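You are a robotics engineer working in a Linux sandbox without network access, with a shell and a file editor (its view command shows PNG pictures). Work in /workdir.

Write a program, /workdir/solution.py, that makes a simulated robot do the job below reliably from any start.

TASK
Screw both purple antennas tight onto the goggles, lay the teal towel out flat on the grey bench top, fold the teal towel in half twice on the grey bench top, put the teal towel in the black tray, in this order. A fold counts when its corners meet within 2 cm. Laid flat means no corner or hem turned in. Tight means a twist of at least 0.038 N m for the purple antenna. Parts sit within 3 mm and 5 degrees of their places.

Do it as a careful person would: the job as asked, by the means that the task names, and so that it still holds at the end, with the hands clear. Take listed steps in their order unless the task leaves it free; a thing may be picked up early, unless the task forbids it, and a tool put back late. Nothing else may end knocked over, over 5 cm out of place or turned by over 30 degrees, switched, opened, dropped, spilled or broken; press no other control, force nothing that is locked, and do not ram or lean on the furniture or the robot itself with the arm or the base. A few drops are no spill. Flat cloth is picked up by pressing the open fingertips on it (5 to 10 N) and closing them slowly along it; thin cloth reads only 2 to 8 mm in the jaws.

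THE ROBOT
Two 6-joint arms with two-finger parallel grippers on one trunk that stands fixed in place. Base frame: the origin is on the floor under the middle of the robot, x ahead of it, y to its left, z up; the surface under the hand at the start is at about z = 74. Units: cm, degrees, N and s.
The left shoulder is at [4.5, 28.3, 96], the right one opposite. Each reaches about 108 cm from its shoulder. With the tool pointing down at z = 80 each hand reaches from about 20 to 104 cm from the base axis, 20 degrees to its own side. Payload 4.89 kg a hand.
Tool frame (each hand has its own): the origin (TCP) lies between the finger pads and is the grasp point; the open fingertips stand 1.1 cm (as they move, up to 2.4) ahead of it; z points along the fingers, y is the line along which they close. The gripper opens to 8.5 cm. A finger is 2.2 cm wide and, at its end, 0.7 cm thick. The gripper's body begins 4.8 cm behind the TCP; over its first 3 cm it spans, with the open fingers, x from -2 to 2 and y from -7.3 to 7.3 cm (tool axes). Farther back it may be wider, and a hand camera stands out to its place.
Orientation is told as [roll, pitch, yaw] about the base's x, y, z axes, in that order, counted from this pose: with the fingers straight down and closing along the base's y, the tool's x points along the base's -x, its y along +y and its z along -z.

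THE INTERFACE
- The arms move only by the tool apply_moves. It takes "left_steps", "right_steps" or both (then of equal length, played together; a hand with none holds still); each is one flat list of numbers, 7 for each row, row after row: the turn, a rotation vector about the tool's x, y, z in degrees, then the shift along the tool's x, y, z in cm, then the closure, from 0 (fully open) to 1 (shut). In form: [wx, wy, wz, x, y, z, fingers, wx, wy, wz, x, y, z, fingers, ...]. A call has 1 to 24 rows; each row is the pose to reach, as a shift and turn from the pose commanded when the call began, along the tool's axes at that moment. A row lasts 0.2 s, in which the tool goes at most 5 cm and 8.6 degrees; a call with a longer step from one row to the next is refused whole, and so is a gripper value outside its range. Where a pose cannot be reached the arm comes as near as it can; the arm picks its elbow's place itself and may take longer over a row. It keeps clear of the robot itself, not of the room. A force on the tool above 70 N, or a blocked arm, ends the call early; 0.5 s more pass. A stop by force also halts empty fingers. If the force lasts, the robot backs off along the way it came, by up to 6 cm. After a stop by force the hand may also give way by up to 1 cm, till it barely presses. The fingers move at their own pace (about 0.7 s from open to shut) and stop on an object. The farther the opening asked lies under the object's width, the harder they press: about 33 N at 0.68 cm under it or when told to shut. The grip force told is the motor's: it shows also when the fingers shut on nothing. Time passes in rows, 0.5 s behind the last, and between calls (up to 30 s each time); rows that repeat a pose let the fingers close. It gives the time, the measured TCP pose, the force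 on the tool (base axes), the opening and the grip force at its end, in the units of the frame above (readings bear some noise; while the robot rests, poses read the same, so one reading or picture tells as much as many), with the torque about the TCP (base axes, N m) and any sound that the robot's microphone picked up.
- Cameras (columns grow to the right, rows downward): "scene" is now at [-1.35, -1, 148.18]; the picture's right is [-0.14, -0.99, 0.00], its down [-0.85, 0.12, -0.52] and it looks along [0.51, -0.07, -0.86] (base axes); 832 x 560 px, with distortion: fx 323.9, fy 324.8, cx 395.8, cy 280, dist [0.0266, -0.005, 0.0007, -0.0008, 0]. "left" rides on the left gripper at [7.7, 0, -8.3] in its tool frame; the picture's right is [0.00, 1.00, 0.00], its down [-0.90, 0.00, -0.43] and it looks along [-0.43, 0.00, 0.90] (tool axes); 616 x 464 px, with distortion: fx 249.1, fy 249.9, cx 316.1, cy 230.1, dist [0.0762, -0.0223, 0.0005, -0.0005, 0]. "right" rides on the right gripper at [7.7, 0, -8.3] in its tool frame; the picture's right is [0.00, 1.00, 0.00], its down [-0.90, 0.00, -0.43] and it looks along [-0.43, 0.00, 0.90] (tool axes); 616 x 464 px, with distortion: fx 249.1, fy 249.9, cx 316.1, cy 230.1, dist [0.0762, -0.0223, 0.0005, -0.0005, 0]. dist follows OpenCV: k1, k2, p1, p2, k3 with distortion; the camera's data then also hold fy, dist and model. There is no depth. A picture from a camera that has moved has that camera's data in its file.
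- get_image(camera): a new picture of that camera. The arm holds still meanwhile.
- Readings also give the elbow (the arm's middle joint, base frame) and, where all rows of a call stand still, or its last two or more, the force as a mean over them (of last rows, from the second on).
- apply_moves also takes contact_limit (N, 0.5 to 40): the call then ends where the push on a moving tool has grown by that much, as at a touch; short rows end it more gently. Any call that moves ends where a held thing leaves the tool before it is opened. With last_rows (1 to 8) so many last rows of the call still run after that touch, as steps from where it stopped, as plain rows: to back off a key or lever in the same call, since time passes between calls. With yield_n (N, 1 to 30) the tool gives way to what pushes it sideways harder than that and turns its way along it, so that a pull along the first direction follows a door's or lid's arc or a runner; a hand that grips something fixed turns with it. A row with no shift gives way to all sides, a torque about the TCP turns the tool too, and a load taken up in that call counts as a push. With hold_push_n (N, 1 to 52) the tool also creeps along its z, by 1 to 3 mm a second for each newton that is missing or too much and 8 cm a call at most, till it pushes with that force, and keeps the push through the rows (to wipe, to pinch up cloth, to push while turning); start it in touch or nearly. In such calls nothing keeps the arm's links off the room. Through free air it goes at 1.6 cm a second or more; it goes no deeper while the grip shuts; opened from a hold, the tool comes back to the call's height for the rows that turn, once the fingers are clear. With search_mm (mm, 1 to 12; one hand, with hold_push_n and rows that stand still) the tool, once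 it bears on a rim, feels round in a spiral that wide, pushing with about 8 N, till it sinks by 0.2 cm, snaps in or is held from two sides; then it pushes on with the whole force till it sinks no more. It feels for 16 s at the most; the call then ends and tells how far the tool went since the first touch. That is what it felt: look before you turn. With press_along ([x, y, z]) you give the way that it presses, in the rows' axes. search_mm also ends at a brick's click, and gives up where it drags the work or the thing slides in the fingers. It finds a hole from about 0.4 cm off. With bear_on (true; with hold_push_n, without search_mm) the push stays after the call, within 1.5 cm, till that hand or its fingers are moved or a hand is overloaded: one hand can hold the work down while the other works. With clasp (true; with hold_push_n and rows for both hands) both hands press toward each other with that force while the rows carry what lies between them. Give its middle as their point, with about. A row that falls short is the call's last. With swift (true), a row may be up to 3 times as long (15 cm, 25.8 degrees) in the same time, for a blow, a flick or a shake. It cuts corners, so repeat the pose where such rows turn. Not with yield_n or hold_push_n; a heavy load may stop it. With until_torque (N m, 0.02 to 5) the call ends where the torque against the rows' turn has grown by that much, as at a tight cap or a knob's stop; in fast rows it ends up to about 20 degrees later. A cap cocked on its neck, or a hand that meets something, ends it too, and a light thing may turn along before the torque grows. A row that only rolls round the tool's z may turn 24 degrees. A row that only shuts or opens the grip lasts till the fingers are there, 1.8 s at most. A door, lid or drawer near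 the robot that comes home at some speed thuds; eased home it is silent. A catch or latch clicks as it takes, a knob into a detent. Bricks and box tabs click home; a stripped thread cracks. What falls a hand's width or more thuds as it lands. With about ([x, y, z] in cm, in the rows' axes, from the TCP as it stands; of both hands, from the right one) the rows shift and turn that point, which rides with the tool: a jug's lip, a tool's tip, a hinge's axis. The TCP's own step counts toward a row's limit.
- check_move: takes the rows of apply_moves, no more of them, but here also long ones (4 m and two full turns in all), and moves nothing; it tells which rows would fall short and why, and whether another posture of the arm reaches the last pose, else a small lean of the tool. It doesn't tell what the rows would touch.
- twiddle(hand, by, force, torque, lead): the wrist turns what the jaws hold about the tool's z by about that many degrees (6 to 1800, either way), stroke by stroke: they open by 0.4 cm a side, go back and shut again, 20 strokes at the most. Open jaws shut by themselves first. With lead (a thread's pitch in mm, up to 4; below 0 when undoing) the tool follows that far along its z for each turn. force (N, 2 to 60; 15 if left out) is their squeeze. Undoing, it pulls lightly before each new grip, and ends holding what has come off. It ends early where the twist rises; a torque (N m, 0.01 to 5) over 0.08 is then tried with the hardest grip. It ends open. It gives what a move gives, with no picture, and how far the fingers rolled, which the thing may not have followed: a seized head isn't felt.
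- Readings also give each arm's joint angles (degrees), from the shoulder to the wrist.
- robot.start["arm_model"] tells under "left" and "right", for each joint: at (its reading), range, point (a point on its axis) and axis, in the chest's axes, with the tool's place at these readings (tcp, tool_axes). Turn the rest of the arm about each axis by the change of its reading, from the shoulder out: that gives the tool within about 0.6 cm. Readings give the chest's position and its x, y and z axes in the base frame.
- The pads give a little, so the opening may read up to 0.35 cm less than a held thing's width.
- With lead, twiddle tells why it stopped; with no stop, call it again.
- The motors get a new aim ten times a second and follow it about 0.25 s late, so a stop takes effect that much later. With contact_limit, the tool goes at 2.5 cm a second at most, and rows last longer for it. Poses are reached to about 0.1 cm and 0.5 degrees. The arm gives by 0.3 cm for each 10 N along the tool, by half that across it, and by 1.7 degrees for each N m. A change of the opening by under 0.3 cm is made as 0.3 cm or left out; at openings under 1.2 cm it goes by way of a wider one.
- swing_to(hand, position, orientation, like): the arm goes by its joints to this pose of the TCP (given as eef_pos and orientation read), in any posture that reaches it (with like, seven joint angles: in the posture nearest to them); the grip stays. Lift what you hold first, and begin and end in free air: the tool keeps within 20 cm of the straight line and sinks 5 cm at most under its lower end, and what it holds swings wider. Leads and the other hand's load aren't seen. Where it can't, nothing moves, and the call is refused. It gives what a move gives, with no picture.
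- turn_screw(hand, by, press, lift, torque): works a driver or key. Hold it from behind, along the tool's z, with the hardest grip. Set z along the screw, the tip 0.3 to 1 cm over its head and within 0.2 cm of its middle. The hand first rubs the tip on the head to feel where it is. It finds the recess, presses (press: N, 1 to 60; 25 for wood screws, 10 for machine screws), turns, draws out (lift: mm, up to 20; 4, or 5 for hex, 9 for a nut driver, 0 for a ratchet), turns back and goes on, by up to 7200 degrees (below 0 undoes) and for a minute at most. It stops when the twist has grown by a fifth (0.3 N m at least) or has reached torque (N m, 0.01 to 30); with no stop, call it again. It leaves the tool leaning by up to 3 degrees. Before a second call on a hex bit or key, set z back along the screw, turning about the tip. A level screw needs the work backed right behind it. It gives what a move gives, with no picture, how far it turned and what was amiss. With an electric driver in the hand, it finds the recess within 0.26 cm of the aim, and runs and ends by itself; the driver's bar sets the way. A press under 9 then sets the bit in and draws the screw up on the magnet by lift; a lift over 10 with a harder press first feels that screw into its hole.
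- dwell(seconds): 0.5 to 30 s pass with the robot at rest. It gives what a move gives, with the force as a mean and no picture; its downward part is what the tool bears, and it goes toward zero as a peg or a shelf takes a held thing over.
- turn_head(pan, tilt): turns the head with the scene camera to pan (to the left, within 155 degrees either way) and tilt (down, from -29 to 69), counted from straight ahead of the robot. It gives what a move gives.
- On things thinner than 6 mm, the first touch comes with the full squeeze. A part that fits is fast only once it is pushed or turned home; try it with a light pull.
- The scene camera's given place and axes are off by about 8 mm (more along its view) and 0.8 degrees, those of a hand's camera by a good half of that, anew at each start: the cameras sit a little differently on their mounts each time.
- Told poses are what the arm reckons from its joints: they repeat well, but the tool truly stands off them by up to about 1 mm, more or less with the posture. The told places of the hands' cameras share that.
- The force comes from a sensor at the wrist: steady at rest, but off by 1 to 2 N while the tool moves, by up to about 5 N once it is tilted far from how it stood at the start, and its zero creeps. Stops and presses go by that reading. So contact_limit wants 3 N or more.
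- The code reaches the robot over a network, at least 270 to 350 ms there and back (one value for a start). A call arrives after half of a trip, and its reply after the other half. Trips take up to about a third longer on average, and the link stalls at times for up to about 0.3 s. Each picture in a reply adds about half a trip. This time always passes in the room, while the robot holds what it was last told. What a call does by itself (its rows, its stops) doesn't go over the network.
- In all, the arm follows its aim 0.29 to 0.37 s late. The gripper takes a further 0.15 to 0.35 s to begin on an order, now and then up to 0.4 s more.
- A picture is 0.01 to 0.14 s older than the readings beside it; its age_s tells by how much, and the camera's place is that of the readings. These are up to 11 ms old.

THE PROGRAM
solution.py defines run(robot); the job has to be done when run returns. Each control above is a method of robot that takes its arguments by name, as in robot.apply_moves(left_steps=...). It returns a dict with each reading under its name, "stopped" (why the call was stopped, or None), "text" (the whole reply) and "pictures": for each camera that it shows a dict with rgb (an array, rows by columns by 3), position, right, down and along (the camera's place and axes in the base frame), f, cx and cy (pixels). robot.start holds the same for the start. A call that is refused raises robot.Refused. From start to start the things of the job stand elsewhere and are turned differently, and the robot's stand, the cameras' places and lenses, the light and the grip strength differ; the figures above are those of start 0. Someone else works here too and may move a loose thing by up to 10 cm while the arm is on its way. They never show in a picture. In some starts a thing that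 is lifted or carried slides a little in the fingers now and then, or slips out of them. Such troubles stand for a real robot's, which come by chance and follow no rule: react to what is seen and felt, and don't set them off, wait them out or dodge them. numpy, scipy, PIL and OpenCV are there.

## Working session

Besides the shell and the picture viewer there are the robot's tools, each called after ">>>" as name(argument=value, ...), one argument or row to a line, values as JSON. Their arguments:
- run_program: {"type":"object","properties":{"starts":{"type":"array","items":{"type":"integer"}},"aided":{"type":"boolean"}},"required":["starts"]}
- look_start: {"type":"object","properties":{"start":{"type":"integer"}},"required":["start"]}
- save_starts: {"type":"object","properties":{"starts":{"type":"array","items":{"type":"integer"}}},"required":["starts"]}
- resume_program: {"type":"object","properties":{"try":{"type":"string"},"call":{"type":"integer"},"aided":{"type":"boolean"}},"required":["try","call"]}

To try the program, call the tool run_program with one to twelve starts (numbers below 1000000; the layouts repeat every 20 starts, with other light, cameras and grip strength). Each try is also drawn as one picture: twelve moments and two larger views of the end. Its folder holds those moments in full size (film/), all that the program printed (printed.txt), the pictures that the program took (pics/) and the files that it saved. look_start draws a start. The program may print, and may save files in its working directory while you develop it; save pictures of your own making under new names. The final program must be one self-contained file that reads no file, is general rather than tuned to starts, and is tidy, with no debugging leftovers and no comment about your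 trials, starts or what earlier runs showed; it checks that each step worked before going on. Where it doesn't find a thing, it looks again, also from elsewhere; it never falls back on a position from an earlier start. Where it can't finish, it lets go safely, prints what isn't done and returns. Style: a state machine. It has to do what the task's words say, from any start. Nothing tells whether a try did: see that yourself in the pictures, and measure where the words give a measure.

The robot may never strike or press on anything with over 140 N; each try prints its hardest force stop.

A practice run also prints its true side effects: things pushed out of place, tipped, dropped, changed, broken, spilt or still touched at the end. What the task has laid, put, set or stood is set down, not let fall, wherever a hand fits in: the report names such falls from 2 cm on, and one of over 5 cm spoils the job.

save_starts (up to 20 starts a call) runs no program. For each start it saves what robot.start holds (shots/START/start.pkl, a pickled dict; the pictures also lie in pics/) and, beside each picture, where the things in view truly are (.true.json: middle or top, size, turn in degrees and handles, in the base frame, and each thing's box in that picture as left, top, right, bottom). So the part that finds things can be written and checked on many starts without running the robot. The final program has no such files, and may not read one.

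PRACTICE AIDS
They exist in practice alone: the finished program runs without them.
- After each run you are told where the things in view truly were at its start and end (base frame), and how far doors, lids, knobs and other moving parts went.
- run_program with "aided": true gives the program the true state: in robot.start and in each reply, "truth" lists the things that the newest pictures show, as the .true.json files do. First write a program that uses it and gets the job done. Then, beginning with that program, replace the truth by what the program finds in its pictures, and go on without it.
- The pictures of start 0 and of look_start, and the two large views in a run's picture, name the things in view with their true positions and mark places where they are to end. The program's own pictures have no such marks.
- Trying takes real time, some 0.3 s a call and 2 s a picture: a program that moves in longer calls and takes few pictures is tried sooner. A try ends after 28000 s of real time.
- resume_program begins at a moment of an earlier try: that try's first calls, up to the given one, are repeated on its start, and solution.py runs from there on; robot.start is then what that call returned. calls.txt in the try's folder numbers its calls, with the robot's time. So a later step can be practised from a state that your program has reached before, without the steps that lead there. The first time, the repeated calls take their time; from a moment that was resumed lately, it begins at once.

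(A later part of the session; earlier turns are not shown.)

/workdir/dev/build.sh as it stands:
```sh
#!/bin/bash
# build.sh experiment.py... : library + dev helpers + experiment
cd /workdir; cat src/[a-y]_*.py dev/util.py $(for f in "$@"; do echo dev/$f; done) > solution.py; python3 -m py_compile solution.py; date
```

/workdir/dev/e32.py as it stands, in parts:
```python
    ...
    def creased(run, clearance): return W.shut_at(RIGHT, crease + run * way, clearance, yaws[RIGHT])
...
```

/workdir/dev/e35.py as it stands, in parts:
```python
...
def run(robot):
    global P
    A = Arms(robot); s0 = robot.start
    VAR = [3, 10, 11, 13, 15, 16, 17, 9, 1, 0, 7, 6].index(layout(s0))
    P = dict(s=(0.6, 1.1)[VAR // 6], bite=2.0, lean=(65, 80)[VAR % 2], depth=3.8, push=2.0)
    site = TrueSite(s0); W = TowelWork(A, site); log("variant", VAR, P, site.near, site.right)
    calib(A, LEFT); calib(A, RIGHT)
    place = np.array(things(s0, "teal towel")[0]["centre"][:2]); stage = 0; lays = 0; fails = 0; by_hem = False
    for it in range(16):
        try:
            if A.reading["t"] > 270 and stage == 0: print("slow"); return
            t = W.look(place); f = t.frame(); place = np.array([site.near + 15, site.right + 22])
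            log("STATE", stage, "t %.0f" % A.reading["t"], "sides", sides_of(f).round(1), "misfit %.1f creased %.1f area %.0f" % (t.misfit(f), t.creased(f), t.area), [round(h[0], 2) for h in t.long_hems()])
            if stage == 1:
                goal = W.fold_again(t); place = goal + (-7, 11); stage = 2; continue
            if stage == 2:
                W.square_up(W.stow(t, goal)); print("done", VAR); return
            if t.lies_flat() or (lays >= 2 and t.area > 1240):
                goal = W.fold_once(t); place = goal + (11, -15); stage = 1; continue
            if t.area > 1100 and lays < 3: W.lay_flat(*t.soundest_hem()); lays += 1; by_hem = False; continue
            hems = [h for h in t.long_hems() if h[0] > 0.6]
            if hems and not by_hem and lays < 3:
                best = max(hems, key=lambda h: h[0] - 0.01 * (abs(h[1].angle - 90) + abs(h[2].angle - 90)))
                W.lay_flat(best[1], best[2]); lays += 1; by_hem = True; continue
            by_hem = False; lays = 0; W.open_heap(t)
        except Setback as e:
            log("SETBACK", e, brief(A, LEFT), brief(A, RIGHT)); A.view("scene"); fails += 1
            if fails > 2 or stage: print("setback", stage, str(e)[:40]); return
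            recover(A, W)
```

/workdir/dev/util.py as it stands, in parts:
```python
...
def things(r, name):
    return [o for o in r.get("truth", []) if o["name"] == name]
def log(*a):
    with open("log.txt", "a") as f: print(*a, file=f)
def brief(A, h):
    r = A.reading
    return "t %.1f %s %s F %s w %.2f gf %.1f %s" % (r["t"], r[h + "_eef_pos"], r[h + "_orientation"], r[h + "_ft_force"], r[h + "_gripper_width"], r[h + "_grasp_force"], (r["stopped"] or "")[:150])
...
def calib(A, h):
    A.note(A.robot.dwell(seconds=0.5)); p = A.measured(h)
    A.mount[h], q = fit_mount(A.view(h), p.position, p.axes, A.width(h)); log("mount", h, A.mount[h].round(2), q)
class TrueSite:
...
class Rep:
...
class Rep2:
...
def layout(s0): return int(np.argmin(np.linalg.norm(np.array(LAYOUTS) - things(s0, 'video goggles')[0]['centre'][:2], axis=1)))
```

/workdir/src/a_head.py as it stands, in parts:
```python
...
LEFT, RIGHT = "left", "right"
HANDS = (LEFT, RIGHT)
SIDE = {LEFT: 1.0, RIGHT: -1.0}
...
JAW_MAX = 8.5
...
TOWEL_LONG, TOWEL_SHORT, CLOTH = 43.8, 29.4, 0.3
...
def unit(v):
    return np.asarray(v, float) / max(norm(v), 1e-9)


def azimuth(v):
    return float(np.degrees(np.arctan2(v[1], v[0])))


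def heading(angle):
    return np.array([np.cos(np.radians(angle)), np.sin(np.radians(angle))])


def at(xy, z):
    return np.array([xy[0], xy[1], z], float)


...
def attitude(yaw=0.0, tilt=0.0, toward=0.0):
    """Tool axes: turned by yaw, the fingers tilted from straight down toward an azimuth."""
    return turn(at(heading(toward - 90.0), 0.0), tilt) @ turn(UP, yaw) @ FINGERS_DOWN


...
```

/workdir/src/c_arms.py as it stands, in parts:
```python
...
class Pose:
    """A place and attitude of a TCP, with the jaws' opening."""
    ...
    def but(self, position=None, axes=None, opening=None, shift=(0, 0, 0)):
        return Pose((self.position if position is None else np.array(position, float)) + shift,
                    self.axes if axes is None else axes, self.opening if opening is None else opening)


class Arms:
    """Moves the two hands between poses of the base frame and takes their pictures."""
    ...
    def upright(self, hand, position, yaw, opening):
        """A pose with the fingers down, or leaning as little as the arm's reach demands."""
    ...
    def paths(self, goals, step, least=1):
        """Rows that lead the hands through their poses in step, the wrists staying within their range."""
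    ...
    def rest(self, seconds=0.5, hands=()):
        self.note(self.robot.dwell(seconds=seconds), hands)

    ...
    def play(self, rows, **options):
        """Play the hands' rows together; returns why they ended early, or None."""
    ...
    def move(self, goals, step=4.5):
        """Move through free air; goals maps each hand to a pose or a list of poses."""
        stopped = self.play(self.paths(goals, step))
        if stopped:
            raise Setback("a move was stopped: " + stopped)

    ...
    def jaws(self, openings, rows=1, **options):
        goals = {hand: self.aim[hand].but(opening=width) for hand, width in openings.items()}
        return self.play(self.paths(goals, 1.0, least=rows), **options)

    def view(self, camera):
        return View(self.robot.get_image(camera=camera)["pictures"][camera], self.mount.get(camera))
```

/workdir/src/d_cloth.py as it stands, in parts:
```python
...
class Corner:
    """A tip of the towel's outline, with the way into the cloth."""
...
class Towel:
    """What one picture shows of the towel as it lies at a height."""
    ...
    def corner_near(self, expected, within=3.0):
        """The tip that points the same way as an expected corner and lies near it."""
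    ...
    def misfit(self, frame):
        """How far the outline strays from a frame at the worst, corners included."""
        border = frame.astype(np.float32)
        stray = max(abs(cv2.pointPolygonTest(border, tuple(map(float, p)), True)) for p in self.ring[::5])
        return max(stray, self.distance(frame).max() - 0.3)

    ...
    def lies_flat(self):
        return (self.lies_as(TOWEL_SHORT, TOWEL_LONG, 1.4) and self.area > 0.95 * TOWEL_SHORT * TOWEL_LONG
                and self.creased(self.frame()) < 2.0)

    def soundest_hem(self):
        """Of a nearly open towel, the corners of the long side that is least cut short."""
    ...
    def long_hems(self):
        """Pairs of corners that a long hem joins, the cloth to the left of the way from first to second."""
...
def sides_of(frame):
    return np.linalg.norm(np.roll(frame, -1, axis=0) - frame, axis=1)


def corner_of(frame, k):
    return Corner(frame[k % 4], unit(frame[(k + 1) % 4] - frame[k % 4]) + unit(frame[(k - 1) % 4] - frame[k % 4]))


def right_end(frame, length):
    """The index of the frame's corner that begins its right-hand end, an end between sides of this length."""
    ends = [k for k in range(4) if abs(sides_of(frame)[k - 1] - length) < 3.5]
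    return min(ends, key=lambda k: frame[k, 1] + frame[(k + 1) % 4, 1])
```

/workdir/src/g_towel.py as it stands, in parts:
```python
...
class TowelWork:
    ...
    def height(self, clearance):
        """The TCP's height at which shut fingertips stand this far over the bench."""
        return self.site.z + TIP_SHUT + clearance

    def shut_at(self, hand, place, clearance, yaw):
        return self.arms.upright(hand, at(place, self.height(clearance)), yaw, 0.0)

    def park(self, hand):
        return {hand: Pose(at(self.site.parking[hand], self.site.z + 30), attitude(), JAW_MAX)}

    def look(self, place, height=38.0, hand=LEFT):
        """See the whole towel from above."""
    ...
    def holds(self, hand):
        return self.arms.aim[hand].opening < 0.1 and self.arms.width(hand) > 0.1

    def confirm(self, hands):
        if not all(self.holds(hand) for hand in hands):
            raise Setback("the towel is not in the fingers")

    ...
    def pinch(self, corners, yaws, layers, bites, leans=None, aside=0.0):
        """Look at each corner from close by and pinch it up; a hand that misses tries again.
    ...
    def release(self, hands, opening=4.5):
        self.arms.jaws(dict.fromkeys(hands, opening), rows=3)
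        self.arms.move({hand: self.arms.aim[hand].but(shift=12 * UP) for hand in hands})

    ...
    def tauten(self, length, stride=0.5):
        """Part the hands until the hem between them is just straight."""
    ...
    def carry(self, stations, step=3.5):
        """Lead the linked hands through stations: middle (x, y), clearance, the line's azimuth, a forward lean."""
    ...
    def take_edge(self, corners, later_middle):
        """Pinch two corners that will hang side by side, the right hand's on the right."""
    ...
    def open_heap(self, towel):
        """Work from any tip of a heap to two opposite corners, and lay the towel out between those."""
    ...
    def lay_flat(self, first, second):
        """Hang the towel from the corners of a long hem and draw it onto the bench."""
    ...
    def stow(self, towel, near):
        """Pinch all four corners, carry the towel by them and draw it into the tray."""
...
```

```bash
cd /workdir && cp src/g_towel.py dev/g_towel_047.py && cat > dev/e37.py <<'E'
class WB(TowelWork):
    def fold_once(self, towel):
        arms, site, frame = self.arms, self.site, towel.frame()
        k = min((k for k in range(4) if sides_of(frame)[k] > 36), key=lambda k: frame[k, 0] + frame[(k + 1) % 4, 0])
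        ahead = np.array([1.0, 0.0])
        start = np.array([max(site.front - 2.0, 40.0), site.right + TOWEL_LONG / 2])
        rep = Rep2(arms, 1)
        self.take_edge({LEFT: corner_of(frame, k), RIGHT: corner_of(frame, k + 1)}, start)
        middle, line, _ = self.line()
        self.carry([(middle[:2] + 3 * heading(line - 90), 14.0, line), (start + 6 * ahead, TOWEL_SHORT + 4, 90),
                    (start, TOWEL_SHORT + 2, 90)], step=4.5)
        self.tauten(TOWEL_LONG)
        self.carry([(start + run * ahead, clearance, 90)
                    for run, clearance in ((4, TOWEL_SHORT - 4), (18, 16.5), (28, 12), (18, 9.5), (14, 7.5))], step=3.0)
        rep("UNDER", start)
        tips = {hand: Towel(arms.view(hand), site.z + CLOTH).corner_near(
            Corner(start + (6.5, SIDE[hand] * TOWEL_LONG / 2), (1.0, -SIDE[hand])), 8.0).tip for hand in HANDS}
        line = azimuth(tips[LEFT] - tips[RIGHT])
        back = heading(line - 90)
        end = (tips[LEFT] + tips[RIGHT]) / 2 + P["over"] * back
        self.carry([(end + run * back, clearance, line) for run, clearance in ((4, 4.5), (1.2, 2.1), (0, 0.6))], step=1.5)
        self.release(HANDS)
        rep("FOLD1", end)
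        return end + 7 * back

    def fold_again(self, towel):
        arms, site, frame = self.arms, self.site, towel.frame()
        k, bite, lean = right_end(frame, TOWEL_LONG), P["bite"], P["lean"]
        corner = corner_of(frame, k)
        way = unit(frame[k - 1] - frame[k]); self.rep = rep = Rep(arms, frame[k - 1], way, heading(azimuth(way) - 90)); rep("START")
        arms.move(self.park(RIGHT))
        yaw = azimuth(corner.inward)
        corner = self.pinch({LEFT: corner}, {LEFT: yaw}, 2, {LEFT: bite})[LEFT]
        rep("GRIP")
        run_way = 108.0
        start, g = np.array([max(site.front + 24.0, 62.0), site.right + 2.0]), heading(run_way)

        def hung(place, clearance, yaw, tilt=0.0):
            if tilt: return Pose(at(place, self.height(clearance)), attitude(yaw, tilt, yaw), 0.0)
            return self.shut_at(LEFT, place, clearance, yaw)

        hy = P["hang_yaw"]
        arms.move({LEFT: [hung(corner.tip + 6 * corner.inward, 14.0, yaw), hung(start + 8 * g, 36.0, (yaw + hy) / 2, lean / 2),
                          hung(start + 4 * g, 51.0, hy, lean), hung(start, 48.5, hy, lean)]}, step=4.0)
        self.confirm([LEFT]); arms.rest(1.0)
        rep.o, rep.w, rep.a = start, np.array([0, 1.0]), np.array([1.0, 0]); rep("HANG"); arms.view("scene")
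        arms.move({LEFT: [hung(start + run * g, clearance, hy, share * lean) for run, clearance, share in ((6, 40, 1), (28, 24, 0.8), (42, 18, 0.3))],
                   RIGHT: arms.upright(RIGHT, at(start + (-10, 0), site.z + 26), 20.0, JAW_MAX)}, step=3.0)
        rep("OUT")
        seen = Towel(arms.view(RIGHT), site.z + 2 * CLOTH)
        low = seen.corner_near(Corner(start + 9 * g - (14.5, 0), (1, 1)), 11.0).tip
        far = seen.corner_near(Corner(start + 9 * g, (-1, 1)), 11.0).tip
        across = unit(far - low); way = heading(azimuth(across) + 90); yaw = azimuth(across + way)
        log("  lower", (low - start).round(1), (far - start).round(1))
        arms.move({LEFT: [hung(low + run * way + aside * across, clearance, yaw + more) for run, aside, clearance, more in ((22, 1.0, 15, 15), (15, 1.4, 12, 5), (10, 1.4, 9, 0))], **self.park(RIGHT)}, step=3.0)
        self.confirm([LEFT])
        low = Towel(arms.view(LEFT), site.z + 2 * CLOTH).corner_near(Corner(low, across + way), 5.0).tip
        rep.o, rep.w, rep.a = low, way, across; rep("UNDER")
        end = low + (bite - 0.2) * unit(across + way)
        arms.move({LEFT: [hung(end + run * way, clearance, yaw) for run, clearance in ((4, 5.6), (1.2, 2.7), (0, 1.2))]}, step=1.5)
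        rep("LAID")
        self.release([LEFT], 2 * bite + 3.0)
        rep("FOLD2")
        return low

def recover(A, W):
    hs = [h for h in HANDS if W.holds(h)]
    if hs: A.play(A.paths({h: A.upright(h, at(A.aim[h].position, 79), A.yaw(h), 0) for h in hs}, 3))
    A.jaws(dict.fromkeys(HANDS, 5)); A.play(A.paths({h: A.aim[h].but(at(A.aim[h].position, max(95, A.aim[h].position[2]))) for h in HANDS}, 4))
def run(robot):
    global P
    A = Arms(robot); s0 = robot.start
    VAR = [3, 10, 11, 13, 15, 16, 17, 9, 1, 0, 7, 6].index(layout(s0))
    P = dict(over=(0.3, -0.2)[VAR // 6], bite=2.0, lean=(0, 0, 45)[VAR % 3], hang_yaw=(90, 65, 90)[VAR % 3], depth=3.8, push=1.0)
    site = TrueSite(s0); W = WB(A, site); log("variant", VAR, P, site.near, site.right)
    calib(A, LEFT); calib(A, RIGHT)
    place = np.array(things(s0, "teal towel")[0]["centre"][:2]); stage = 0; lays = 0; fails = 0; by_hem = False
    for it in range(16):
        try:
            if A.reading["t"] > 240 and stage == 0: print("slow"); return
            t = W.look(place); f = t.frame(); place = np.array([site.near + 15, site.right + 22])
            log("STATE", stage, "t %.0f" % A.reading["t"], "sides", sides_of(f).round(1), "misfit %.1f creased %.1f area %.0f" % (t.misfit(f), t.creased(f), t.area), [round(h[0], 2) for h in t.long_hems()])
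            if stage == 1:
                goal = W.fold_again(t); place = goal + (7, 11); stage = 2; continue
            if stage == 2:
                if A.reading["t"] < 240: W.stow(t, goal); W.rep("END"); A.view(RIGHT)
                print("done", VAR); return
            if t.lies_flat() or (lays >= 2 and t.area > 1240):
                place = W.fold_once(t); stage = 1; continue
            if t.area > 1100 and lays < 3: W.lay_flat(*t.soundest_hem()); lays += 1; by_hem = False; continue
            hems = [h for h in t.long_hems() if h[0] > 0.6]
            if hems and not by_hem and lays < 3:
                best = max(hems, key=lambda h: h[0] - 0.01 * (abs(h[1].angle - 90) + abs(h[2].angle - 90)))
                W.lay_flat(best[1], best[2]); lays += 1; by_hem = True; continue
            by_hem = False; lays = 0; W.open_heap(t)
        except Setback as e:
            log("SETBACK", e, brief(A, LEFT), brief(A, RIGHT)); A.view("scene"); fails += 1
            if fails > 2 or stage: print("setback", stage, str(e)[:40]); return
            recover(A, W)
E
dev/build.sh e37.py; cat dev/lg.sh dev/pick.py
```

```text
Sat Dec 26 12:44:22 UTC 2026
#!/bin/bash
# lg.sh run start [width]: compact log
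sed -e "s/array(//g; s/np.float64(//g; s/the commanded pose.*//; s/, /,/g; s/'//g" /workdir/runs/$1_start$2/log.txt | grep -v "^mount" | cut -c1-${3:-200}
import sys,glob,json,os,re
# pick.py run starts marker offset : picture of the look that precedes a STATE line
for s in sys.argv[2].split(','):
    d=f'/workdir/runs/{sys.argv[1]}_start{s}'
    fs=[f for f in sorted(glob.glob(d+'/pics/*_left.png'),key=lambda f:int(os.path.basename(f).split('_')[0])) if not os.path.basename(f).startswith('000')][1:]
    def z(f):
        j=json.load(open(f[:-4]+'.json')); j=j['camera'] if isinstance(j.get('camera'),dict) else j; return j['position'][2]
    fs=[f for f in fs if z(f)>115]
    st=[l for l in open(d+'/log.txt') if l.startswith('STATE')]
    idx=[i for i,l in enumerate(st) if l.startswith(sys.argv[3])]
    print(fs[idx[0]-len(st)] if idx else '/workdir/v/black.png')
```

>>> run_program(
  starts=[3,10,11,13,15,16,17,9,1,0,7,6],
  aided=true,
)

```text
start 3: the program ran to its end; ended at 190 s after 98 calls; force stops 0; side effects: none; picture: runs/048_start3/film.png
truly, at the start (base frame, cm): video goggles middle [45.1, -24.2, 76.6], turned 64.0 degrees; purple antenna middle [64.5, -30.9, 74.8], turned -63.0 degrees; purple antenna middle [68.3, -25.8, 74.8], turned 150.0 degrees; teal towel middle [61.2, -1.1, 76.6], its own corners [[60.4, 1.2, 74.3], [52.7, -9.6, 74.7], [68.4, -9.6, 74.8], [55.0, 10.9, 76.0]], 23% lying open; grey bench top top [64.9, 16.0, 74.0], turned -90.0 degrees; black tray top [48.9, -51.8, 74.4], turned -90.0 degrees; antenna holder middle [58.9, -29.0, 74.9], turned -90.0 degrees; black tray middle [48.9, -51.8, 75.7], turned -90.0 degrees
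truly, at the end (base frame, cm): video goggles middle [45.1, -24.2, 76.6], turned 64.0 degrees; purple antenna middle [64.5, -30.9, 74.8], turned -63.0 degrees; purple antenna middle [68.3, -25.8, 74.8], turned 150.0 degrees; teal towel middle [30.9, -3.2, 74.2], its own corners [[41.4, -0.1, 74.3], [38.2, -6.6, 74.3], [40.9, -2.5, 76.5], [22.3, 3.5, 68.3]], 20% lying open; grey bench top top [64.9, 16.0, 74.0], turned -90.0 degrees; black tray top [48.9, -51.8, 74.4], turned -90.0 degrees; black tray middle [48.9, -51.8, 75.7], turned -90.0 degrees; antenna holder middle [58.9, -29.0, 74.9], turned -90.0 degrees
setback 0 the fingers found no footing

start 10: the program ran to its end; ended at 181 s after 90 calls; force stops 0; side effects: pit towel is still touched; picture: runs/048_start10/film.png
truly, at the start (base frame, cm): video goggles middle [47.6, -18.3, 76.6], turned -73.0 degrees; purple antenna middle [70.5, -28.8, 74.8], turned 92.0 degrees; purple antenna middle [62.9, -32.0, 74.8], turned -2.0 degrees; teal towel middle [59.3, 8.0, 76.6], its own corners [[56.9, 11.1, 74.3], [52.6, -2.2, 74.7], [64.9, 13.5, 74.4], [52.4, 19.3, 74.3]], 25% lying open; grey bench top top [69.9, 21.0, 74.0], turned -90.0 degrees; black tray top [53.9, -46.8, 74.4], turned -90.0 degrees; antenna holder middle [63.9, -24.0, 74.9], turned -90.0 degrees; black tray middle [53.9, -46.8, 75.7], turned -90.0 degrees
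truly, at the end (base frame, cm): video goggles middle [47.6, -18.3, 76.6], turned -73.0 degrees; purple antenna middle [70.5, -28.8, 74.8], turned 92.0 degrees; purple antenna middle [62.9, -32.0, 74.8], turned -2.0 degrees; teal towel middle [62.5, 10.8, 97.1], its own corners [[60.0, 5.9, 117.0], [60.0, 5.7, 117.7], [54.4, 5.0, 77.7], [56.1, 5.3, 76.8]], 9% lying open; grey bench top top [69.9, 21.0, 74.0], turned -90.0 degrees; black tray top [53.9, -46.8, 74.4], turned -90.0 degrees; antenna holder middle [63.9, -24.0, 74.9], turned -90.0 degrees
setback 1 a move was stopped: the arm fell short

start 11: the program ran to its end; ended at 260 s after 136 calls; force stops 0; side effects: pit towel is still touched; picture: runs/048_start11/film.png
truly, at the start (base frame, cm): video goggles middle [46.4, -28.5, 76.6], turned -39.0 degrees; purple antenna middle [67.4, -41.8, 74.8], turned 39.0 degrees; purple antenna middle [60.3, -33.3, 74.8], turned 178.0 degrees; teal towel middle [56.3, -2.4, 76.4], its own corners [[55.4, 1.5, 74.3], [49.9, -11.6, 74.5], [63.7, -10.6, 77.6], [49.2, 11.2, 74.3]], 25% lying open; grey bench top top [69.9, 11.0, 74.0], turned -90.0 degrees; black tray top [53.9, -56.8, 74.4], turned -90.0 degrees; antenna holder middle [63.9, -34.0, 74.9], turned -90.0 degrees; black tray middle [53.9, -56.8, 75.7], turned -90.0 degrees
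truly, at the end (base frame, cm): video goggles middle [46.4, -28.5, 76.6], turned -39.0 degrees; purple antenna middle [67.4, -41.8, 74.8], turned 39.0 degrees; purple antenna middle [60.3, -33.3, 74.8], turned 178.0 degrees; teal towel middle [61.4, 0.8, 99.7], its own corners [[59.8, -4.0, 117.7], [59.9, -3.6, 118.4], [51.2, -1.5, 80.5], [52.8, -2.1, 79.8]], 8% lying open; grey bench top top [69.9, 11.0, 74.0], turned -90.0 degrees; black tray top [53.9, -56.8, 74.4], turned -90.0 degrees; black tray middle [53.9, -56.8, 75.7], turned -90.0 degrees; antenna holder middle [63.9, -34.0, 74.9], turned -90.0 degrees
setback 1 a move was stopped: the arm fell short

start 13: the program ran to its end; ended at 243 s after 120 calls; force stops 0; side effects: none; picture: runs/048_start13/film.png
truly, at the start (base frame, cm): video goggles middle [43.9, -18.8, 76.6], turned 122.0 degrees; purple antenna middle [66.5, -29.8, 74.8], turned 18.0 degrees; purple antenna middle [67.0, -21.3, 74.8], turned 93.0 degrees; teal towel middle [55.8, 8.0, 76.5], its own corners [[54.5, 11.2, 74.3], [48.4, -1.1, 74.6], [63.2, -0.5, 75.5], [49.0, 21.0, 74.3]], 25% lying open; grey bench top top [64.9, 21.0, 74.0], turned -90.0 degrees; black tray top [48.9, -46.8, 74.4], turned -90.0 degrees; antenna holder middle [58.9, -24.0, 74.9], turned -90.0 degrees; black tray middle [48.9, -46.8, 75.7], turned -90.0 degrees
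truly, at the end (base frame, cm): video goggles middle [43.9, -18.8, 76.6], turned 122.0 degrees; purple antenna middle [66.5, -29.8, 74.8], turned 18.0 degrees; purple antenna middle [67.0, -21.3, 74.8], turned 93.0 degrees; teal towel middle [51.7, 27.4, 75.5], its own corners [[48.5, 15.3, 76.9], [49.1, 15.4, 77.5], [46.2, 16.2, 74.3], [47.9, 14.8, 75.0]], 26% lying open; grey bench top top [64.9, 21.0, 74.0], turned -90.0 degrees; black tray top [48.9, -46.8, 74.4], turned -90.0 degrees; black tray middle [48.9, -46.8, 75.7], turned -90.0 degrees; antenna holder middle [58.9, -24.0, 74.9], turned -90.0 degrees
done 3

start 15: the program ran to its end; ended at 188 s after 95 calls; force stops 0; side effects: pit towel is still touched; picture: runs/048_start15/film.png
truly, at the start (base frame, cm): video goggles middle [31.9, -14.1, 76.6], turned 59.0 degrees; purple antenna middle [37.7, -31.7, 74.8], turned -1.0 degrees; purple antenna middle [30.6, -32.5, 74.8], turned 91.0 degrees; teal towel middle [50.1, 7.8, 76.4], its own corners [[48.9, 10.1, 74.3], [41.2, -0.4, 74.9], [56.9, -1.1, 77.0], [43.2, 17.7, 74.3]], 25% lying open; grey bench top top [54.9, 21.0, 74.0], turned -90.0 degrees; black tray top [38.9, -46.8, 74.4], turned -90.0 degrees; antenna holder middle [48.9, -24.0, 74.9], turned -90.0 degrees; black tray middle [38.9, -46.8, 75.7], turned -90.0 degrees
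truly, at the end (base frame, cm): video goggles middle [31.9, -14.1, 76.6], turned 59.0 degrees; purple antenna middle [37.7, -31.7, 74.8], turned -1.0 degrees; purple antenna middle [30.6, -32.5, 74.8], turned 91.0 degrees; teal towel middle [61.5, 13.8, 96.2], its own corners [[59.8, 10.1, 117.6], [59.7, 9.7, 114.9], [56.2, 5.4, 76.5], [57.0, 6.1, 78.1]], 11% lying open; grey bench top top [54.9, 21.0, 74.0], turned -90.0 degrees; black tray top [38.9, -46.8, 74.4], turned -90.0 degrees; antenna holder middle [48.9, -24.0, 74.9], turned -90.0 degrees
setback 1 a move was stopped: the arm fell short

start 16: the program ran to its end; ended at 111 s after 59 calls; force stops 0; side effects: pit towel on the floor; picture: runs/048_start16/film.png
truly, at the start (base frame, cm): video goggles middle [39.0, -25.7, 76.6], turned 105.0 degrees; purple antenna middle [56.0, -24.4, 74.8], turned -120.0 degrees; purple antenna middle [48.7, -41.6, 74.8], turned 94.0 degrees; teal towel middle [45.8, -9.3, 76.7], its own corners [[45.2, -7.4, 74.3], [36.9, -17.2, 74.8], [54.7, -9.9, 76.0], [40.6, 4.2, 74.3]], 23% lying open; grey bench top top [59.9, 11.0, 74.0], turned -90.0 degrees; black tray top [43.9, -56.8, 74.4], turned -90.0 degrees; black tray middle [43.9, -56.8, 75.7], turned -90.0 degrees; antenna holder middle [53.9, -34.0, 74.9], turned -90.0 degrees
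truly, at the end (base frame, cm): video goggles middle [39.0, -25.7, 76.6], turned 105.0 degrees; purple antenna middle [56.0, -24.4, 74.8], turned -120.0 degrees; purple antenna middle [48.7, -41.6, 74.8], turned 94.0 degrees; teal towel middle [23.3, -2.2, 5.6], its own corners [[16.3, -6.7, 4.9], [42.5, -7.9, 0.4], [20.7, -3.1, 8.9], [18.3, 2.3, 10.9]], 26% lying open; grey bench top top [59.9, 11.0, 74.0], turned -90.0 degrees; black tray top [43.9, -56.8, 74.4], turned -90.0 degrees; antenna holder middle [53.9, -34.0, 74.9], turned -90.0 degrees; black tray middle [43.9, -56.8, 75.7], turned -90.0 degrees
setback 0 the towel is not in view

start 17: the program ran to its end; ended at 276 s after 137 calls; force stops 1, the hardest at 70 N; side effects: none; picture: runs/048_start17/film.png
truly, at the start (base frame, cm): video goggles middle [35.4, -25.6, 76.6], turned 1.0 degrees; purple antenna middle [46.6, -14.6, 74.8], turned 60.0 degrees; purple antenna middle [57.6, -21.0, 74.8], turned 7.0 degrees; teal towel middle [53.0, -1.1, 76.6], its own corners [[52.4, 1.2, 74.3], [44.0, -9.0, 74.7], [60.8, -0.2, 75.3], [49.3, 14.2, 74.3]], 25% lying open; grey bench top top [59.9, 21.0, 74.0], turned -90.0 degrees; black tray top [43.9, -46.8, 74.4], turned -90.0 degrees; antenna holder middle [53.9, -24.0, 74.9], turned -90.0 degrees; black tray middle [43.9, -46.8, 75.7], turned -90.0 degrees
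truly, at the end (base frame, cm): video goggles middle [35.4, -25.6, 76.6], turned 1.0 degrees; purple antenna middle [43.4, -18.5, 74.8], turned 43.0 degrees; purple antenna middle [57.6, -21.0, 74.8], turned 7.0 degrees; teal towel middle [53.4, 19.5, 75.8], its own corners [[63.0, 11.1, 74.3], [62.7, 16.5, 74.3], [53.1, 8.4, 76.8], [52.8, 8.9, 77.6]], 25% lying open; grey bench top top [59.9, 21.0, 74.0], turned -90.0 degrees; black tray top [43.9, -46.8, 74.4], turned -90.0 degrees; black tray middle [43.9, -46.8, 75.7], turned -90.0 degrees; antenna holder middle [53.9, -24.0, 74.9], turned -90.0 degrees
done 6

start 9: the program ran to its end; ended at 270 s after 136 calls; force stops 0; side effects: pit towel is still touched; picture: runs/048_start9/film.png
truly, at the start (base frame, cm): video goggles middle [41.3, -12.8, 76.6], turned 125.0 degrees; purple antenna middle [65.5, -11.7, 74.8], turned -101.0 degrees; purple antenna middle [65.2, -23.1, 74.8], turned -47.0 degrees; teal towel middle [59.8, 7.8, 76.5], its own corners [[59.6, 10.8, 74.3], [50.8, 0.2, 74.6], [67.2, 10.9, 75.0], [56.1, 22.1, 74.3]], 24% lying open; grey bench top top [64.9, 26.0, 74.0], turned -90.0 degrees; black tray top [48.9, -41.8, 74.4], turned -90.0 degrees; antenna holder middle [58.9, -19.0, 74.9], turned -90.0 degrees; black tray middle [48.9, -41.8, 75.7], turned -90.0 degrees
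truly, at the end (base frame, cm): video goggles middle [41.3, -12.8, 76.6], turned 125.0 degrees; purple antenna middle [65.5, -11.7, 74.8], turned -101.0 degrees; purple antenna middle [65.2, -23.1, 74.8], turned -47.0 degrees; teal towel middle [61.8, 14.8, 97.7], its own corners [[59.7, 10.2, 116.5], [59.9, 10.2, 117.9], [51.4, 11.4, 78.9], [52.8, 11.1, 78.2]], 10% lying open; grey bench top top [64.9, 26.0, 74.0], turned -90.0 degrees; black tray top [48.9, -41.8, 74.4], turned -90.0 degrees; antenna holder middle [58.9, -19.0, 74.9], turned -90.0 degrees
setback 1 a move was stopped: stopped in row 13 (l

start 1: the program ran to its end; ended at 245 s after 121 calls; force stops 0; side effects: pit towel is still touched; picture: runs/048_start1/film.png
truly, at the start (base frame, cm): video goggles middle [41.7, -35.2, 76.6], turned 88.0 degrees; purple antenna middle [50.4, -43.4, 74.8], turned 168.0 degrees; purple antenna middle [33.3, -27.5, 74.8], turned -95.0 degrees; teal towel middle [51.1, -10.5, 76.5], its own corners [[49.5, -8.0, 74.3], [43.7, -19.6, 74.9], [57.8, -6.9, 74.3], [43.0, 0.7, 74.3]], 24% lying open; grey bench top top [59.9, 11.0, 74.0], turned -90.0 degrees; black tray top [43.9, -56.8, 74.4], turned -90.0 degrees; antenna holder middle [53.9, -34.0, 74.9], turned -90.0 degrees; black tray middle [43.9, -56.8, 75.7], turned -90.0 degrees
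truly, at the end (base frame, cm): video goggles middle [41.7, -35.2, 76.6], turned 88.0 degrees; purple antenna middle [50.4, -43.4, 74.8], turned 168.0 degrees; purple antenna middle [33.3, -27.5, 74.8], turned -95.0 degrees; teal towel middle [60.6, -4.9, 96.7], its own corners [[58.2, -13.8, 76.0], [57.7, -15.7, 79.8], [59.5, -9.4, 116.1], [59.8, -8.3, 115.0]], 10% lying open; grey bench top top [59.9, 11.0, 74.0], turned -90.0 degrees; black tray top [43.9, -56.8, 74.4], turned -90.0 degrees; black tray middle [43.9, -56.8, 75.7], turned -90.0 degrees; antenna holder middle [53.9, -34.0, 74.9], turned -90.0 degrees
setback 1 a move was stopped: the arm fell short

start 0: the program ran to its end; ended at 269 s after 133 calls; force stops 0; side effects: none; picture: runs/048_start0/film.png
truly, at the start (base frame, cm): video goggles middle [31.5, -10.3, 76.6], turned 123.0 degrees; purple antenna middle [56.8, -22.8, 74.8], turned 45.0 degrees; purple antenna middle [51.7, -28.4, 74.8], turned 152.0 degrees; teal towel middle [47.5, 4.2, 76.1], its own corners [[45.8, 6.1, 74.3], [38.9, -5.5, 74.7], [64.9, 5.4, 74.3], [40.1, 15.3, 75.2]], 32% lying open; grey bench top top [54.9, 26.0, 74.0], turned -90.0 degrees; black tray top [38.9, -41.8, 74.4], turned -90.0 degrees; antenna holder middle [48.9, -19.0, 74.9], turned -90.0 degrees; black tray middle [38.9, -41.8, 75.7], turned -90.0 degrees
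truly, at the end (base frame, cm): video goggles middle [31.5, -10.3, 76.6], turned 123.0 degrees; purple antenna middle [56.8, -22.8, 74.8], turned 45.0 degrees; purple antenna middle [51.7, -28.5, 74.8], turned 152.0 degrees; teal towel middle [39.9, -41.1, 76.0], its own corners [[51.3, -45.4, 79.1], [50.5, -46.3, 77.5], [51.6, -45.9, 74.7], [49.8, -48.3, 75.6]], 24% lying open; grey bench top top [54.9, 26.0, 74.0], turned -90.0 degrees; black tray top [38.9, -41.8, 74.4], turned -90.0 degrees; black tray middle [38.9, -41.8, 75.7], turned -90.0 degrees; antenna holder middle [48.9, -19.0, 74.9], turned -90.0 degrees
done 9

start 7: the program ran to its end; ended at 259 s after 125 calls; force stops 1, the hardest at 70 N; side effects: pit towel is still touched; picture: runs/048_start7/film.png
truly, at the start (base frame, cm): video goggles middle [40.3, -16.4, 76.6], turned -66.0 degrees; purple antenna middle [61.2, -15.4, 74.8], turned -148.0 degrees; purple antenna middle [63.6, -30.1, 74.8], turned 36.0 degrees; teal towel middle [56.4, -2.0, 76.4], its own corners [[54.9, 0.9, 74.3], [48.9, -10.9, 75.0], [63.9, -0.2, 74.3], [48.6, 9.6, 74.3]], 24% lying open; grey bench top top [64.9, 21.0, 74.0], turned -90.0 degrees; black tray top [48.9, -46.8, 74.4], turned -90.0 degrees; antenna holder middle [58.9, -24.0, 74.9], turned -90.0 degrees; black tray middle [48.9, -46.8, 75.7], turned -90.0 degrees
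truly, at the end (base frame, cm): video goggles middle [40.3, -16.4, 76.6], turned -66.0 degrees; purple antenna middle [61.2, -15.4, 74.8], turned -148.0 degrees; purple antenna middle [63.6, -30.1, 74.8], turned 36.0 degrees; teal towel middle [62.2, 12.5, 96.3], its own corners [[59.8, 7.7, 116.6], [59.7, 8.3, 116.5], [57.5, 6.3, 76.8], [58.8, 4.3, 76.5]], 9% lying open; grey bench top top [64.9, 21.0, 74.0], turned -90.0 degrees; black tray top [48.9, -46.8, 74.4], turned -90.0 degrees; antenna holder middle [58.9, -24.0, 74.9], turned -90.0 degrees
setback 1 a move was stopped: the arm fell short

start 6: the program ran to its end; ended at 238 s after 119 calls; force stops 0; side effects: pit towel is still touched; picture: runs/048_start6/film.png
truly, at the start (base frame, cm): video goggles middle [35.1, -13.2, 76.6], turned -1.0 degrees; purple antenna middle [56.4, -17.9, 74.8], turned -121.0 degrees; purple antenna middle [54.5, -13.9, 74.8], turned -132.0 degrees; teal towel middle [47.1, 2.4, 76.3], its own corners [[46.2, 4.3, 74.3], [39.3, -5.7, 74.6], [57.4, -4.8, 77.1], [40.4, 15.1, 74.3]], 24% lying open; grey bench top top [54.9, 26.0, 74.0], turned -90.0 degrees; black tray top [38.9, -41.8, 74.4], turned -90.0 degrees; antenna holder middle [48.9, -19.0, 74.9], turned -90.0 degrees; black tray middle [38.9, -41.8, 75.7], turned -90.0 degrees
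truly, at the end (base frame, cm): video goggles middle [35.1, -13.2, 76.6], turned -1.0 degrees; purple antenna middle [56.4, -17.9, 74.8], turned -121.0 degrees; purple antenna middle [54.5, -13.9, 74.8], turned -132.0 degrees; teal towel middle [60.8, 12.9, 108.0], its own corners [[56.8, 5.0, 87.6], [56.0, 3.5, 89.5], [60.4, 7.6, 125.4], [60.6, 9.8, 123.8]], 10% lying open; grey bench top top [54.9, 26.0, 74.0], turned -90.0 degrees; black tray top [38.9, -41.8, 74.4], turned -90.0 degrees; black tray middle [38.9, -41.8, 75.7], turned -90.0 degrees; antenna holder middle [48.9, -19.0, 74.9], turned -90.0 degrees
setback 1 a move was stopped: the arm fell short
```

```bash
cd /workdir; for s in 3 10 11 13 15 16 17 9 1 0 7 6; do echo "== $s"; grep -E "^(UNDER|FOLD|START|GRIP|HANG|OUT|LAID|END|STOWED|SETBACK|STATE [12]|  lower)" runs/048_start$s/log.txt | cut -c1-135; done
```

```text
== 3
SETBACK a move was stopped: stopped in row 13 (left hand): the held thing left the tool; the commanded pose is now the measured one t 1
SETBACK the fingers found no footing t 160.2 [22.7, 3.02, 74.13] [-0.1, 0.0, -40.0] F [0.0, 0.6, 0.5] w 6.79 gf 0.0  t 160.2 [45.07, -4
SETBACK the fingers found no footing t 189.6 [22.95, 2.83, 74.03] [0.1, 0.0, -41.5] F [-0.6, 0.2, 0.3] w 6.79 gf 0.1  t 189.6 [45.07, -
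== 10
UNDER Ln(13.9 21.5 8.6) Lf(9.4 22.7 0.3) Rn(13.8 -21.4 7.8) Rf(7.9 -20.9 0.9) m44.3 (0.55, 83.5)
FOLD1 Ln(0.4 21.3 1.5) Lf(0.2 21.9 0.3) Rn(-0.7 -21.4 1.1) Rf(-1.4 -21.8 0.6) m43.7 (0.53, 76.1)
STATE 1 t 150 sides [15.8 44.3 15.3 43.2] misfit 0.6 creased 3.9 area 673 [1.0, 1.0]
START C(0.3 0.2 0.3) D(-0.3 0.4 1.5) B(-43.0 1.2 1.1) A(-43.5 0.5 0.6) max 43.7 (0.53, 76.1) F 0.5
GRIP C(-0.8 -0.4 0.3) D(-1.3 -0.2 1.4) B(-42.7 1.2 5.0) A(-42.6 1.4 4.3) max 42.0 (0.48, 79.3) F 0.7
HANG C(-1.8 -5.0 10.2) D(-2.2 -6.5 11.1) B(-1.2 -0.4 50.9) A(-1.0 -0.4 50.3) max 6.2 (0.1, 125.3) F 0.5
SETBACK a move was stopped: the arm fell short t 179.8 [60.52, 6.92, 117.66] [0.3, 0.0, 65.0] F [0.1, -0.2, -0.6] w 0.57 gf 28.1  t 179
== 11
SETBACK the towel is not in the fingers t 194.3 [40.19, 30.99, 76.97] [0.1, 0.0, -46.0] F [1.8, -0.4, 0.8] w 0.55 gf 5.5  t 194.3 [40.1
UNDER Ln(13.3 21.1 9.0) Lf(11.7 23.5 0.5) Rn(13.9 -20.5 7.7) Rf(7.7 -20.0 0.5) m44.1 (0.54, 83.3)
FOLD1 Ln(1.2 20.7 2.9) Lf(1.3 21.9 0.5) Rn(-2.3 -20.0 0.9) Rf(-2.5 -21.6 0.5) m43.7 (0.53, 76.9)
STATE 1 t 239 sides [16.2 43.5 16.1 43.1] misfit 0.9 creased 23.1 area 684 [1.0, 1.0]
START C(0.3 0.5 0.5) D(-0.9 0.5 2.9) B(-41.8 0.9 0.9) A(-43.4 0.8 0.5) max 43.7 (0.53, 76.9) F 0.8
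GRIP C(-0.1 0.2 0.5) D(-1.2 0.3 2.9) B(-41.7 1.9 4.4) A(-42.2 1.4 4.0) max 42.1 (0.49, 79.5) F 0.4
SETBACK a move was stopped: the arm fell short t 259.8 [60.13, -3.63, 119.11] [2.6, -31.5, 75.0] F [0.2, -0.8, -1.4] w 0.66 gf 4.5  t 2
== 13
UNDER Ln(13.6 21.4 8.8) Lf(12.1 23.6 0.3) Rn(13.8 -21.0 7.7) Rf(8.1 -19.5 0.8) m44.6 (0.52, 83.6)
FOLD1 Ln(1.3 21.2 2.4) Lf(1.5 21.8 0.3) Rn(-2.6 -20.4 1.0) Rf(-2.6 -21.5 0.7) m43.5 (0.51, 76.8)
STATE 1 t 193 sides [15.7 43.7 15.3 43.1] misfit 0.8 creased 13.9 area 665 [1.0, 1.0]
START C(0.2 1.0 0.3) D(-0.5 0.8 2.4) B(-42.2 0.7 1.0) A(-43.3 0.8 0.7) max 43.5 (0.51, 76.8) F 1.0
GRIP C(-0.6 0.4 0.3) D(-1.4 0.1 2.3) B(-42.3 1.2 4.6) A(-42.7 1.3 3.9) max 42.1 (0.48, 79.4) F 1.4
HANG C(-1.1 -6.7 10.6) D(-2.4 -8.4 12.1) B(-1.5 -0.1 50.8) A(-1.7 0.2 50.0) max 8.6 (0.09, 125.2) F 0.9
OUT C(13.8 -14.1 0.9) D(15.2 -15.8 0.3) B(38.5 -13.1 20.2) A(38.3 -12.8 19.5) max 24.7 (0.33, 94.7) F 1.0
  lower [-15.   14.6] [-1.6 16.9]
UNDER C(-0.8 0.5 0.9) D(0.9 -0.9 0.3) B(9.2 0.3 11.3) A(9.1 0.3 10.4) max 10.0 (0.3, 85.6) F 1.0
LAID C(-0.9 0.6 0.4) D(0.8 -0.9 0.3) B(0.2 0.4 3.5) A(0.0 0.4 2.7) max 2.3 (0.26, 78.9) F 0.8
FOLD2 C(-0.9 0.5 1.0) D(0.8 -0.9 0.3) B(-0.5 1.8 3.5) A(-0.5 1.2 2.9) max 3.0 (0.26, 78.9) F 0.7
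STATE 2 t 242 sides [22.5 14.5 22.2 15.2] misfit 1.2 creased 8.6 area 328 []
== 15
UNDER Ln(13.9 21.7 7.7) Lf(7.5 21.6 1.2) Rn(13.9 -21.8 8.4) Rf(7.7 -21.6 0.8) m43.9 (0.57, 82.5)
FOLD1 Ln(-0.1 21.5 1.2) Lf(-0.8 21.7 0.8) Rn(-0.1 -21.2 1.7) Rf(-0.5 -21.5 0.5) m43.2 (0.54, 76.1)
STATE 1 t 157 sides [15.3 44.6 15.6 43. ] misfit 0.5 creased 2.0 area 669 [1.0, 1.0]
START C(0.1 0.4 0.8) D(-0.1 1.1 1.2) B(-42.8 0.8 1.7) A(-43.1 0.4 0.5) max 43.2 (0.54, 76.1) F 0.9
GRIP C(-0.7 -0.2 0.7) D(-0.8 0.6 1.1) B(-42.4 1.0 5.4) A(-42.7 0.8 2.8) max 42.0 (0.49, 79.8) F 0.2
HANG C(-5.2 -3.7 10.2) D(-4.3 -3.0 11.7) B(-1.0 -0.5 51.4) A(-1.4 -0.6 48.7) max 5.3 (0.11, 125.5) F 0.7
SETBACK a move was stopped: the arm fell short t 187.7 [60.33, 11.17, 117.08] [-0.1, -0.1, 64.9] F [0.4, -0.6, 0.3] w 0.60 gf 6.5  t 18
== 16
SETBACK a move was stopped: stopped in row 14 (left hand): the held thing left the tool; the commanded pose is now the measured one t 9
SETBACK the towel is not in view t 104.2 [48.93, 14.71, 111.96] [-0.1, 0.2, 0.0] F [-0.2, 0.2, -0.1] w 8.52 gf 0.1  t 104.2 [44.97, -42
SETBACK the towel is not in view t 109.8 [48.94, 14.74, 111.96] [-0.2, 0.1, 0.1] F [0.0, 0.2, 0.1] w 8.52 gf 0.1  t 109.8 [44.98, -42.2
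== 17
UNDER Ln(13.6 21.2 7.8) Lf(9.4 22.7 0.3) Rn(14.0 -20.9 9.0) Rf(7.2 -20.7 1.0) m43.8 (0.56, 83.2)
FOLD1 Ln(0.4 20.5 0.8) Lf(1.1 21.7 0.3) Rn(-1.5 -20.4 1.0) Rf(-1.0 -21.8 0.6) m43.6 (0.52, 76.1)
STATE 1 t 227 sides [15.4 43.9 15.6 43. ] misfit 0.7 creased 1.4 area 665 [1.0, 1.0]
START C(0.5 0.5 0.3) D(-0.7 -0.2 0.8) B(-41.7 0.1 1.0) A(-43.0 0.7 0.6) max 43.6 (0.52, 76.1) F 0.5
GRIP C(-0.1 0.1 0.3) D(-1.3 -0.5 0.8) B(-42.1 0.8 3.9) A(-42.4 0.8 3.7) max 42.3 (0.48, 79.2) F 1.1
HANG C(-4.4 5.8 9.6) D(-4.0 4.2 11.4) B(-1.5 -0.1 50.8) A(-1.8 -0.1 49.8) max 6.6 (0.09, 124.9) F 1.1
OUT C(23.9 0.8 0.3) D(18.5 1.7 1.1) B(38.6 -12.9 20.2) A(38.3 -13.1 19.2) max 24.8 (0.32, 94.5) F 0.5
  lower [-11.2  16.8] [ 1.4 18.7]
UNDER C(7.2 12.0 0.3) D(1.9 12.0 1.0) B(11.3 -0.3 11.4) A(11.1 -0.5 10.2) max 15.6 (0.29, 85.6) F 0.9
LAID C(6.6 12.0 0.3) D(1.1 11.7 0.4) B(0.4 0.5 3.7) A(0.4 0.2 2.6) max 13.4 (0.25, 79.3) F 3.2
FOLD2 C(6.5 11.7 0.3) D(1.1 11.2 0.3) B(0.5 0.8 3.6) A(-0.1 1.0 2.8) max 12.6 (0.25, 79.2) F 0.5
STATE 2 t 276 sides [24.6 14.9 18.  16.8] misfit 2.2 creased 24.5 area 317 []
== 9
UNDER Ln(13.9 21.5 9.2) Lf(7.7 22.5 0.5) Rn(14.0 -21.5 7.6) Rf(6.1 -21.1 1.0) m44.4 (0.58, 83.2)
FOLD1 Ln(0.6 21.1 1.6) Lf(0.9 21.9 0.5) Rn(-0.9 -21.4 1.3) Rf(-0.7 -21.7 0.7) m43.6 (0.51, 75.9)
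STATE 1 t 242 sides [15.  44.5 15.1 43.2] misfit 0.4 creased 0.0 area 658 [1.0, 1.0]
START C(0.4 -0.3 0.5) D(-0.5 -0.5 1.6) B(-43.0 0.2 1.3) A(-43.3 0.4 0.7) max 43.6 (0.51, 75.9) F 0.4
GRIP C(-0.4 -0.6 0.5) D(-1.1 -0.9 1.6) B(-42.7 0.9 4.9) A(-42.4 0.7 3.4) max 42.4 (0.48, 79.6) F 0.9
HANG C(0.2 -7.9 11.0) D(0.8 -9.3 11.8) B(-1.4 -0.6 50.8) A(-1.4 -0.8 49.4) max 9.0 (0.1, 125.4) F 0.5
SETBACK a move was stopped: stopped in row 13 (left hand): the arm was blocked (arm near the other arm); the commanded pose is now the 
== 1
UNDER Ln(13.9 21.3 7.7) Lf(7.7 21.5 0.3) Rn(13.8 -21.4 9.2) Rf(8.1 -21.9 1.1) m43.6 (0.57, 83.2)
FOLD1 Ln(-0.1 20.9 1.0) Lf(-0.1 21.6 0.3) Rn(-0.1 -20.9 2.8) Rf(0.2 -21.5 0.8) m43.1 (0.52, 76.8)
STATE 1 t 222 sides [15.5 44.1 15.3 42.7] misfit 0.9 creased 1.7 area 659 [1.0, 1.0]
START C(0.2 1.1 0.3) D(-0.5 1.1 1.0) B(-42.3 0.6 2.8) A(-42.9 0.9 0.8) max 43.1 (0.52, 76.8) F 1.1
GRIP C(-0.1 0.9 0.3) D(-0.7 0.9 1.0) B(-42.3 1.1 5.4) A(-41.8 1.6 4.0) max 42.2 (0.48, 79.4) F 0.7
SETBACK a move was stopped: the arm fell short t 244.5 [59.93, -7.98, 116.38] [1.8, -27.6, 72.7] F [-1.3, 0.7, -1.7] w 0.61 gf 17.0  t 
== 0
UNDER Ln(13.3 20.9 7.7) Lf(8.7 23.1 0.3) Rn(14.1 -20.3 9.2) Rf(6.6 -20.4 0.9) m43.7 (0.56, 83.2)
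FOLD1 Ln(0.7 21.0 1.0) Lf(1.2 22.3 0.3) Rn(-0.9 -21.0 1.9) Rf(-1.6 -21.5 0.6) m43.9 (0.52, 76.2)
STATE 1 t 177 sides [15.7 44.4 14.8 43.3] misfit 0.6 creased 5.2 area 660 [1.0, 1.0]
START C(0.4 0.7 0.3) D(-1.0 0.3 1.0) B(-43.0 1.1 1.9) A(-43.5 0.4 0.6) max 43.9 (0.52, 76.2) F 0.6
GRIP C(-0.4 0.1 0.3) D(-1.9 -0.9 0.5) B(-42.3 1.4 6.1) A(-42.4 1.2 4.1) max 42.0 (0.48, 80.1) F 0.8
HANG C(-6.4 -4.5 10.0) D(-7.7 -4.9 11.9) B(-0.4 0.2 52.1) A(-0.9 0.1 49.9) max 8.9 (0.1, 126.1) F 1.2
OUT C(11.3 -13.3 0.9) D(12.9 -16.4 0.9) B(39.5 -12.9 21.6) A(39.0 -13.0 19.5) max 28.2 (0.35, 95.6) F 0.6
  lower [-15.6  12.5] [-1.2 14.8]
UNDER C(-1.0 1.5 0.9) D(1.1 -1.3 0.9) B(10.1 0.5 12.6) A(10.0 0.2 10.3) max 11.1 (0.31, 86.6) F 0.5
LAID C(-1.2 1.5 0.9) D(0.9 -1.4 0.8) B(0.8 0.9 4.8) A(0.7 0.7 2.6) max 3.6 (0.27, 78.8) F 0.5
FOLD2 C(-1.1 1.5 0.9) D(0.9 -1.3 0.9) B(-0.4 2.1 4.2) A(0.6 1.2 2.7) max 3.6 (0.27, 78.2) F 0.2
STATE 2 t 224 sides [22.  15.7 23.1 14.9] misfit 1.6 creased 11.9 area 343 []
HANG C(4.7 5.8 33.2) D(4.5 5.0 35.1) B(4.6 5.1 37.8) A(4.5 5.6 35.3) max 0.9 (0.11, 112.6) F 1.0
STOWED C(1.1 1.4 1.3) D(1.7 1.2 3.3) B(1.6 1.6 6.0) A(1.1 1.4 3.5) max 0.6 (0.22, 80.8) F 1.0
END C(-0.4 2.4 0.7) D(1.5 0.1 1.6) B(-0.1 3.0 5.1) A(0.7 2.1 3.5) max 3.3 (0.24, 79.7) F 0.8
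== 7
UNDER Ln(13.4 21.2 8.8) Lf(12.0 24.0 0.4) Rn(13.9 -20.6 7.7) Rf(8.0 -19.6 1.0) m44.6 (0.53, 83.7)
FOLD1 Ln(1.4 20.4 2.7) Lf(2.1 21.9 0.4) Rn(-2.0 -20.3 1.0) Rf(-2.1 -21.7 0.8) m43.8 (0.52, 77.0)
STATE 1 t 229 sides [16.  43.7 15.9 43.2] misfit 0.8 creased 22.4 area 681 [1.0, 1.0]
START C(0.2 0.8 0.4) D(-1.4 0.3 2.7) B(-42.2 0.3 1.0) A(-43.6 0.3 0.8) max 43.8 (0.52, 77.0) F 0.8
GRIP C(-0.7 0.3 0.4) D(-1.4 0.7 2.9) B(-42.3 1.0 4.3) A(-42.8 1.0 4.4) max 42.1 (0.49, 79.3) F 0.6
HANG C(-3.7 -1.6 10.1) D(-1.3 -3.3 10.5) B(-0.8 -0.6 50.3) A(-1.3 -0.4 50.4) max 3.1 (0.11, 125.3) F 0.3
SETBACK a move was stopped: the arm fell short t 257.9 [60.25, 9.02, 117.07] [0.0, 0.1, 65.2] F [0.0, -0.1, -0.2] w 0.80 gf 5.1  t 257.
== 6
UNDER Ln(13.9 20.9 7.7) Lf(7.8 20.3 0.3) Rn(13.6 -21.4 9.1) Rf(11.4 -23.3 0.6) m44.3 (0.55, 83.5)
FOLD1 Ln(-1.6 20.6 1.1) Lf(-1.6 21.5 0.3) Rn(1.5 -21.0 2.7) Rf(1.9 -22.1 0.6) m43.7 (0.52, 76.7)
STATE 1 t 214 sides [43.2 15.8 43.5 15.4] misfit 0.9 creased 9.2 area 666 [1.0, 1.0]
START C(0.2 1.0 0.3) D(-0.7 1.0 1.1) B(-42.4 0.8 2.7) A(-43.5 1.1 0.6) max 43.7 (0.52, 76.7) F 0.7
GRIP C(-0.5 0.5 0.3) D(-1.3 0.5 1.1) B(-42.7 1.4 5.4) A(-42.4 1.9 2.8) max 42.2 (0.48, 79.7) F 0.5
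SETBACK a move was stopped: the arm fell short t 237.2 [60.58, 9.06, 126.04] [0.6, -42.6, 87.7] F [0.7, -1.4, -1.3] w 0.51 gf 15.7  t 2
```

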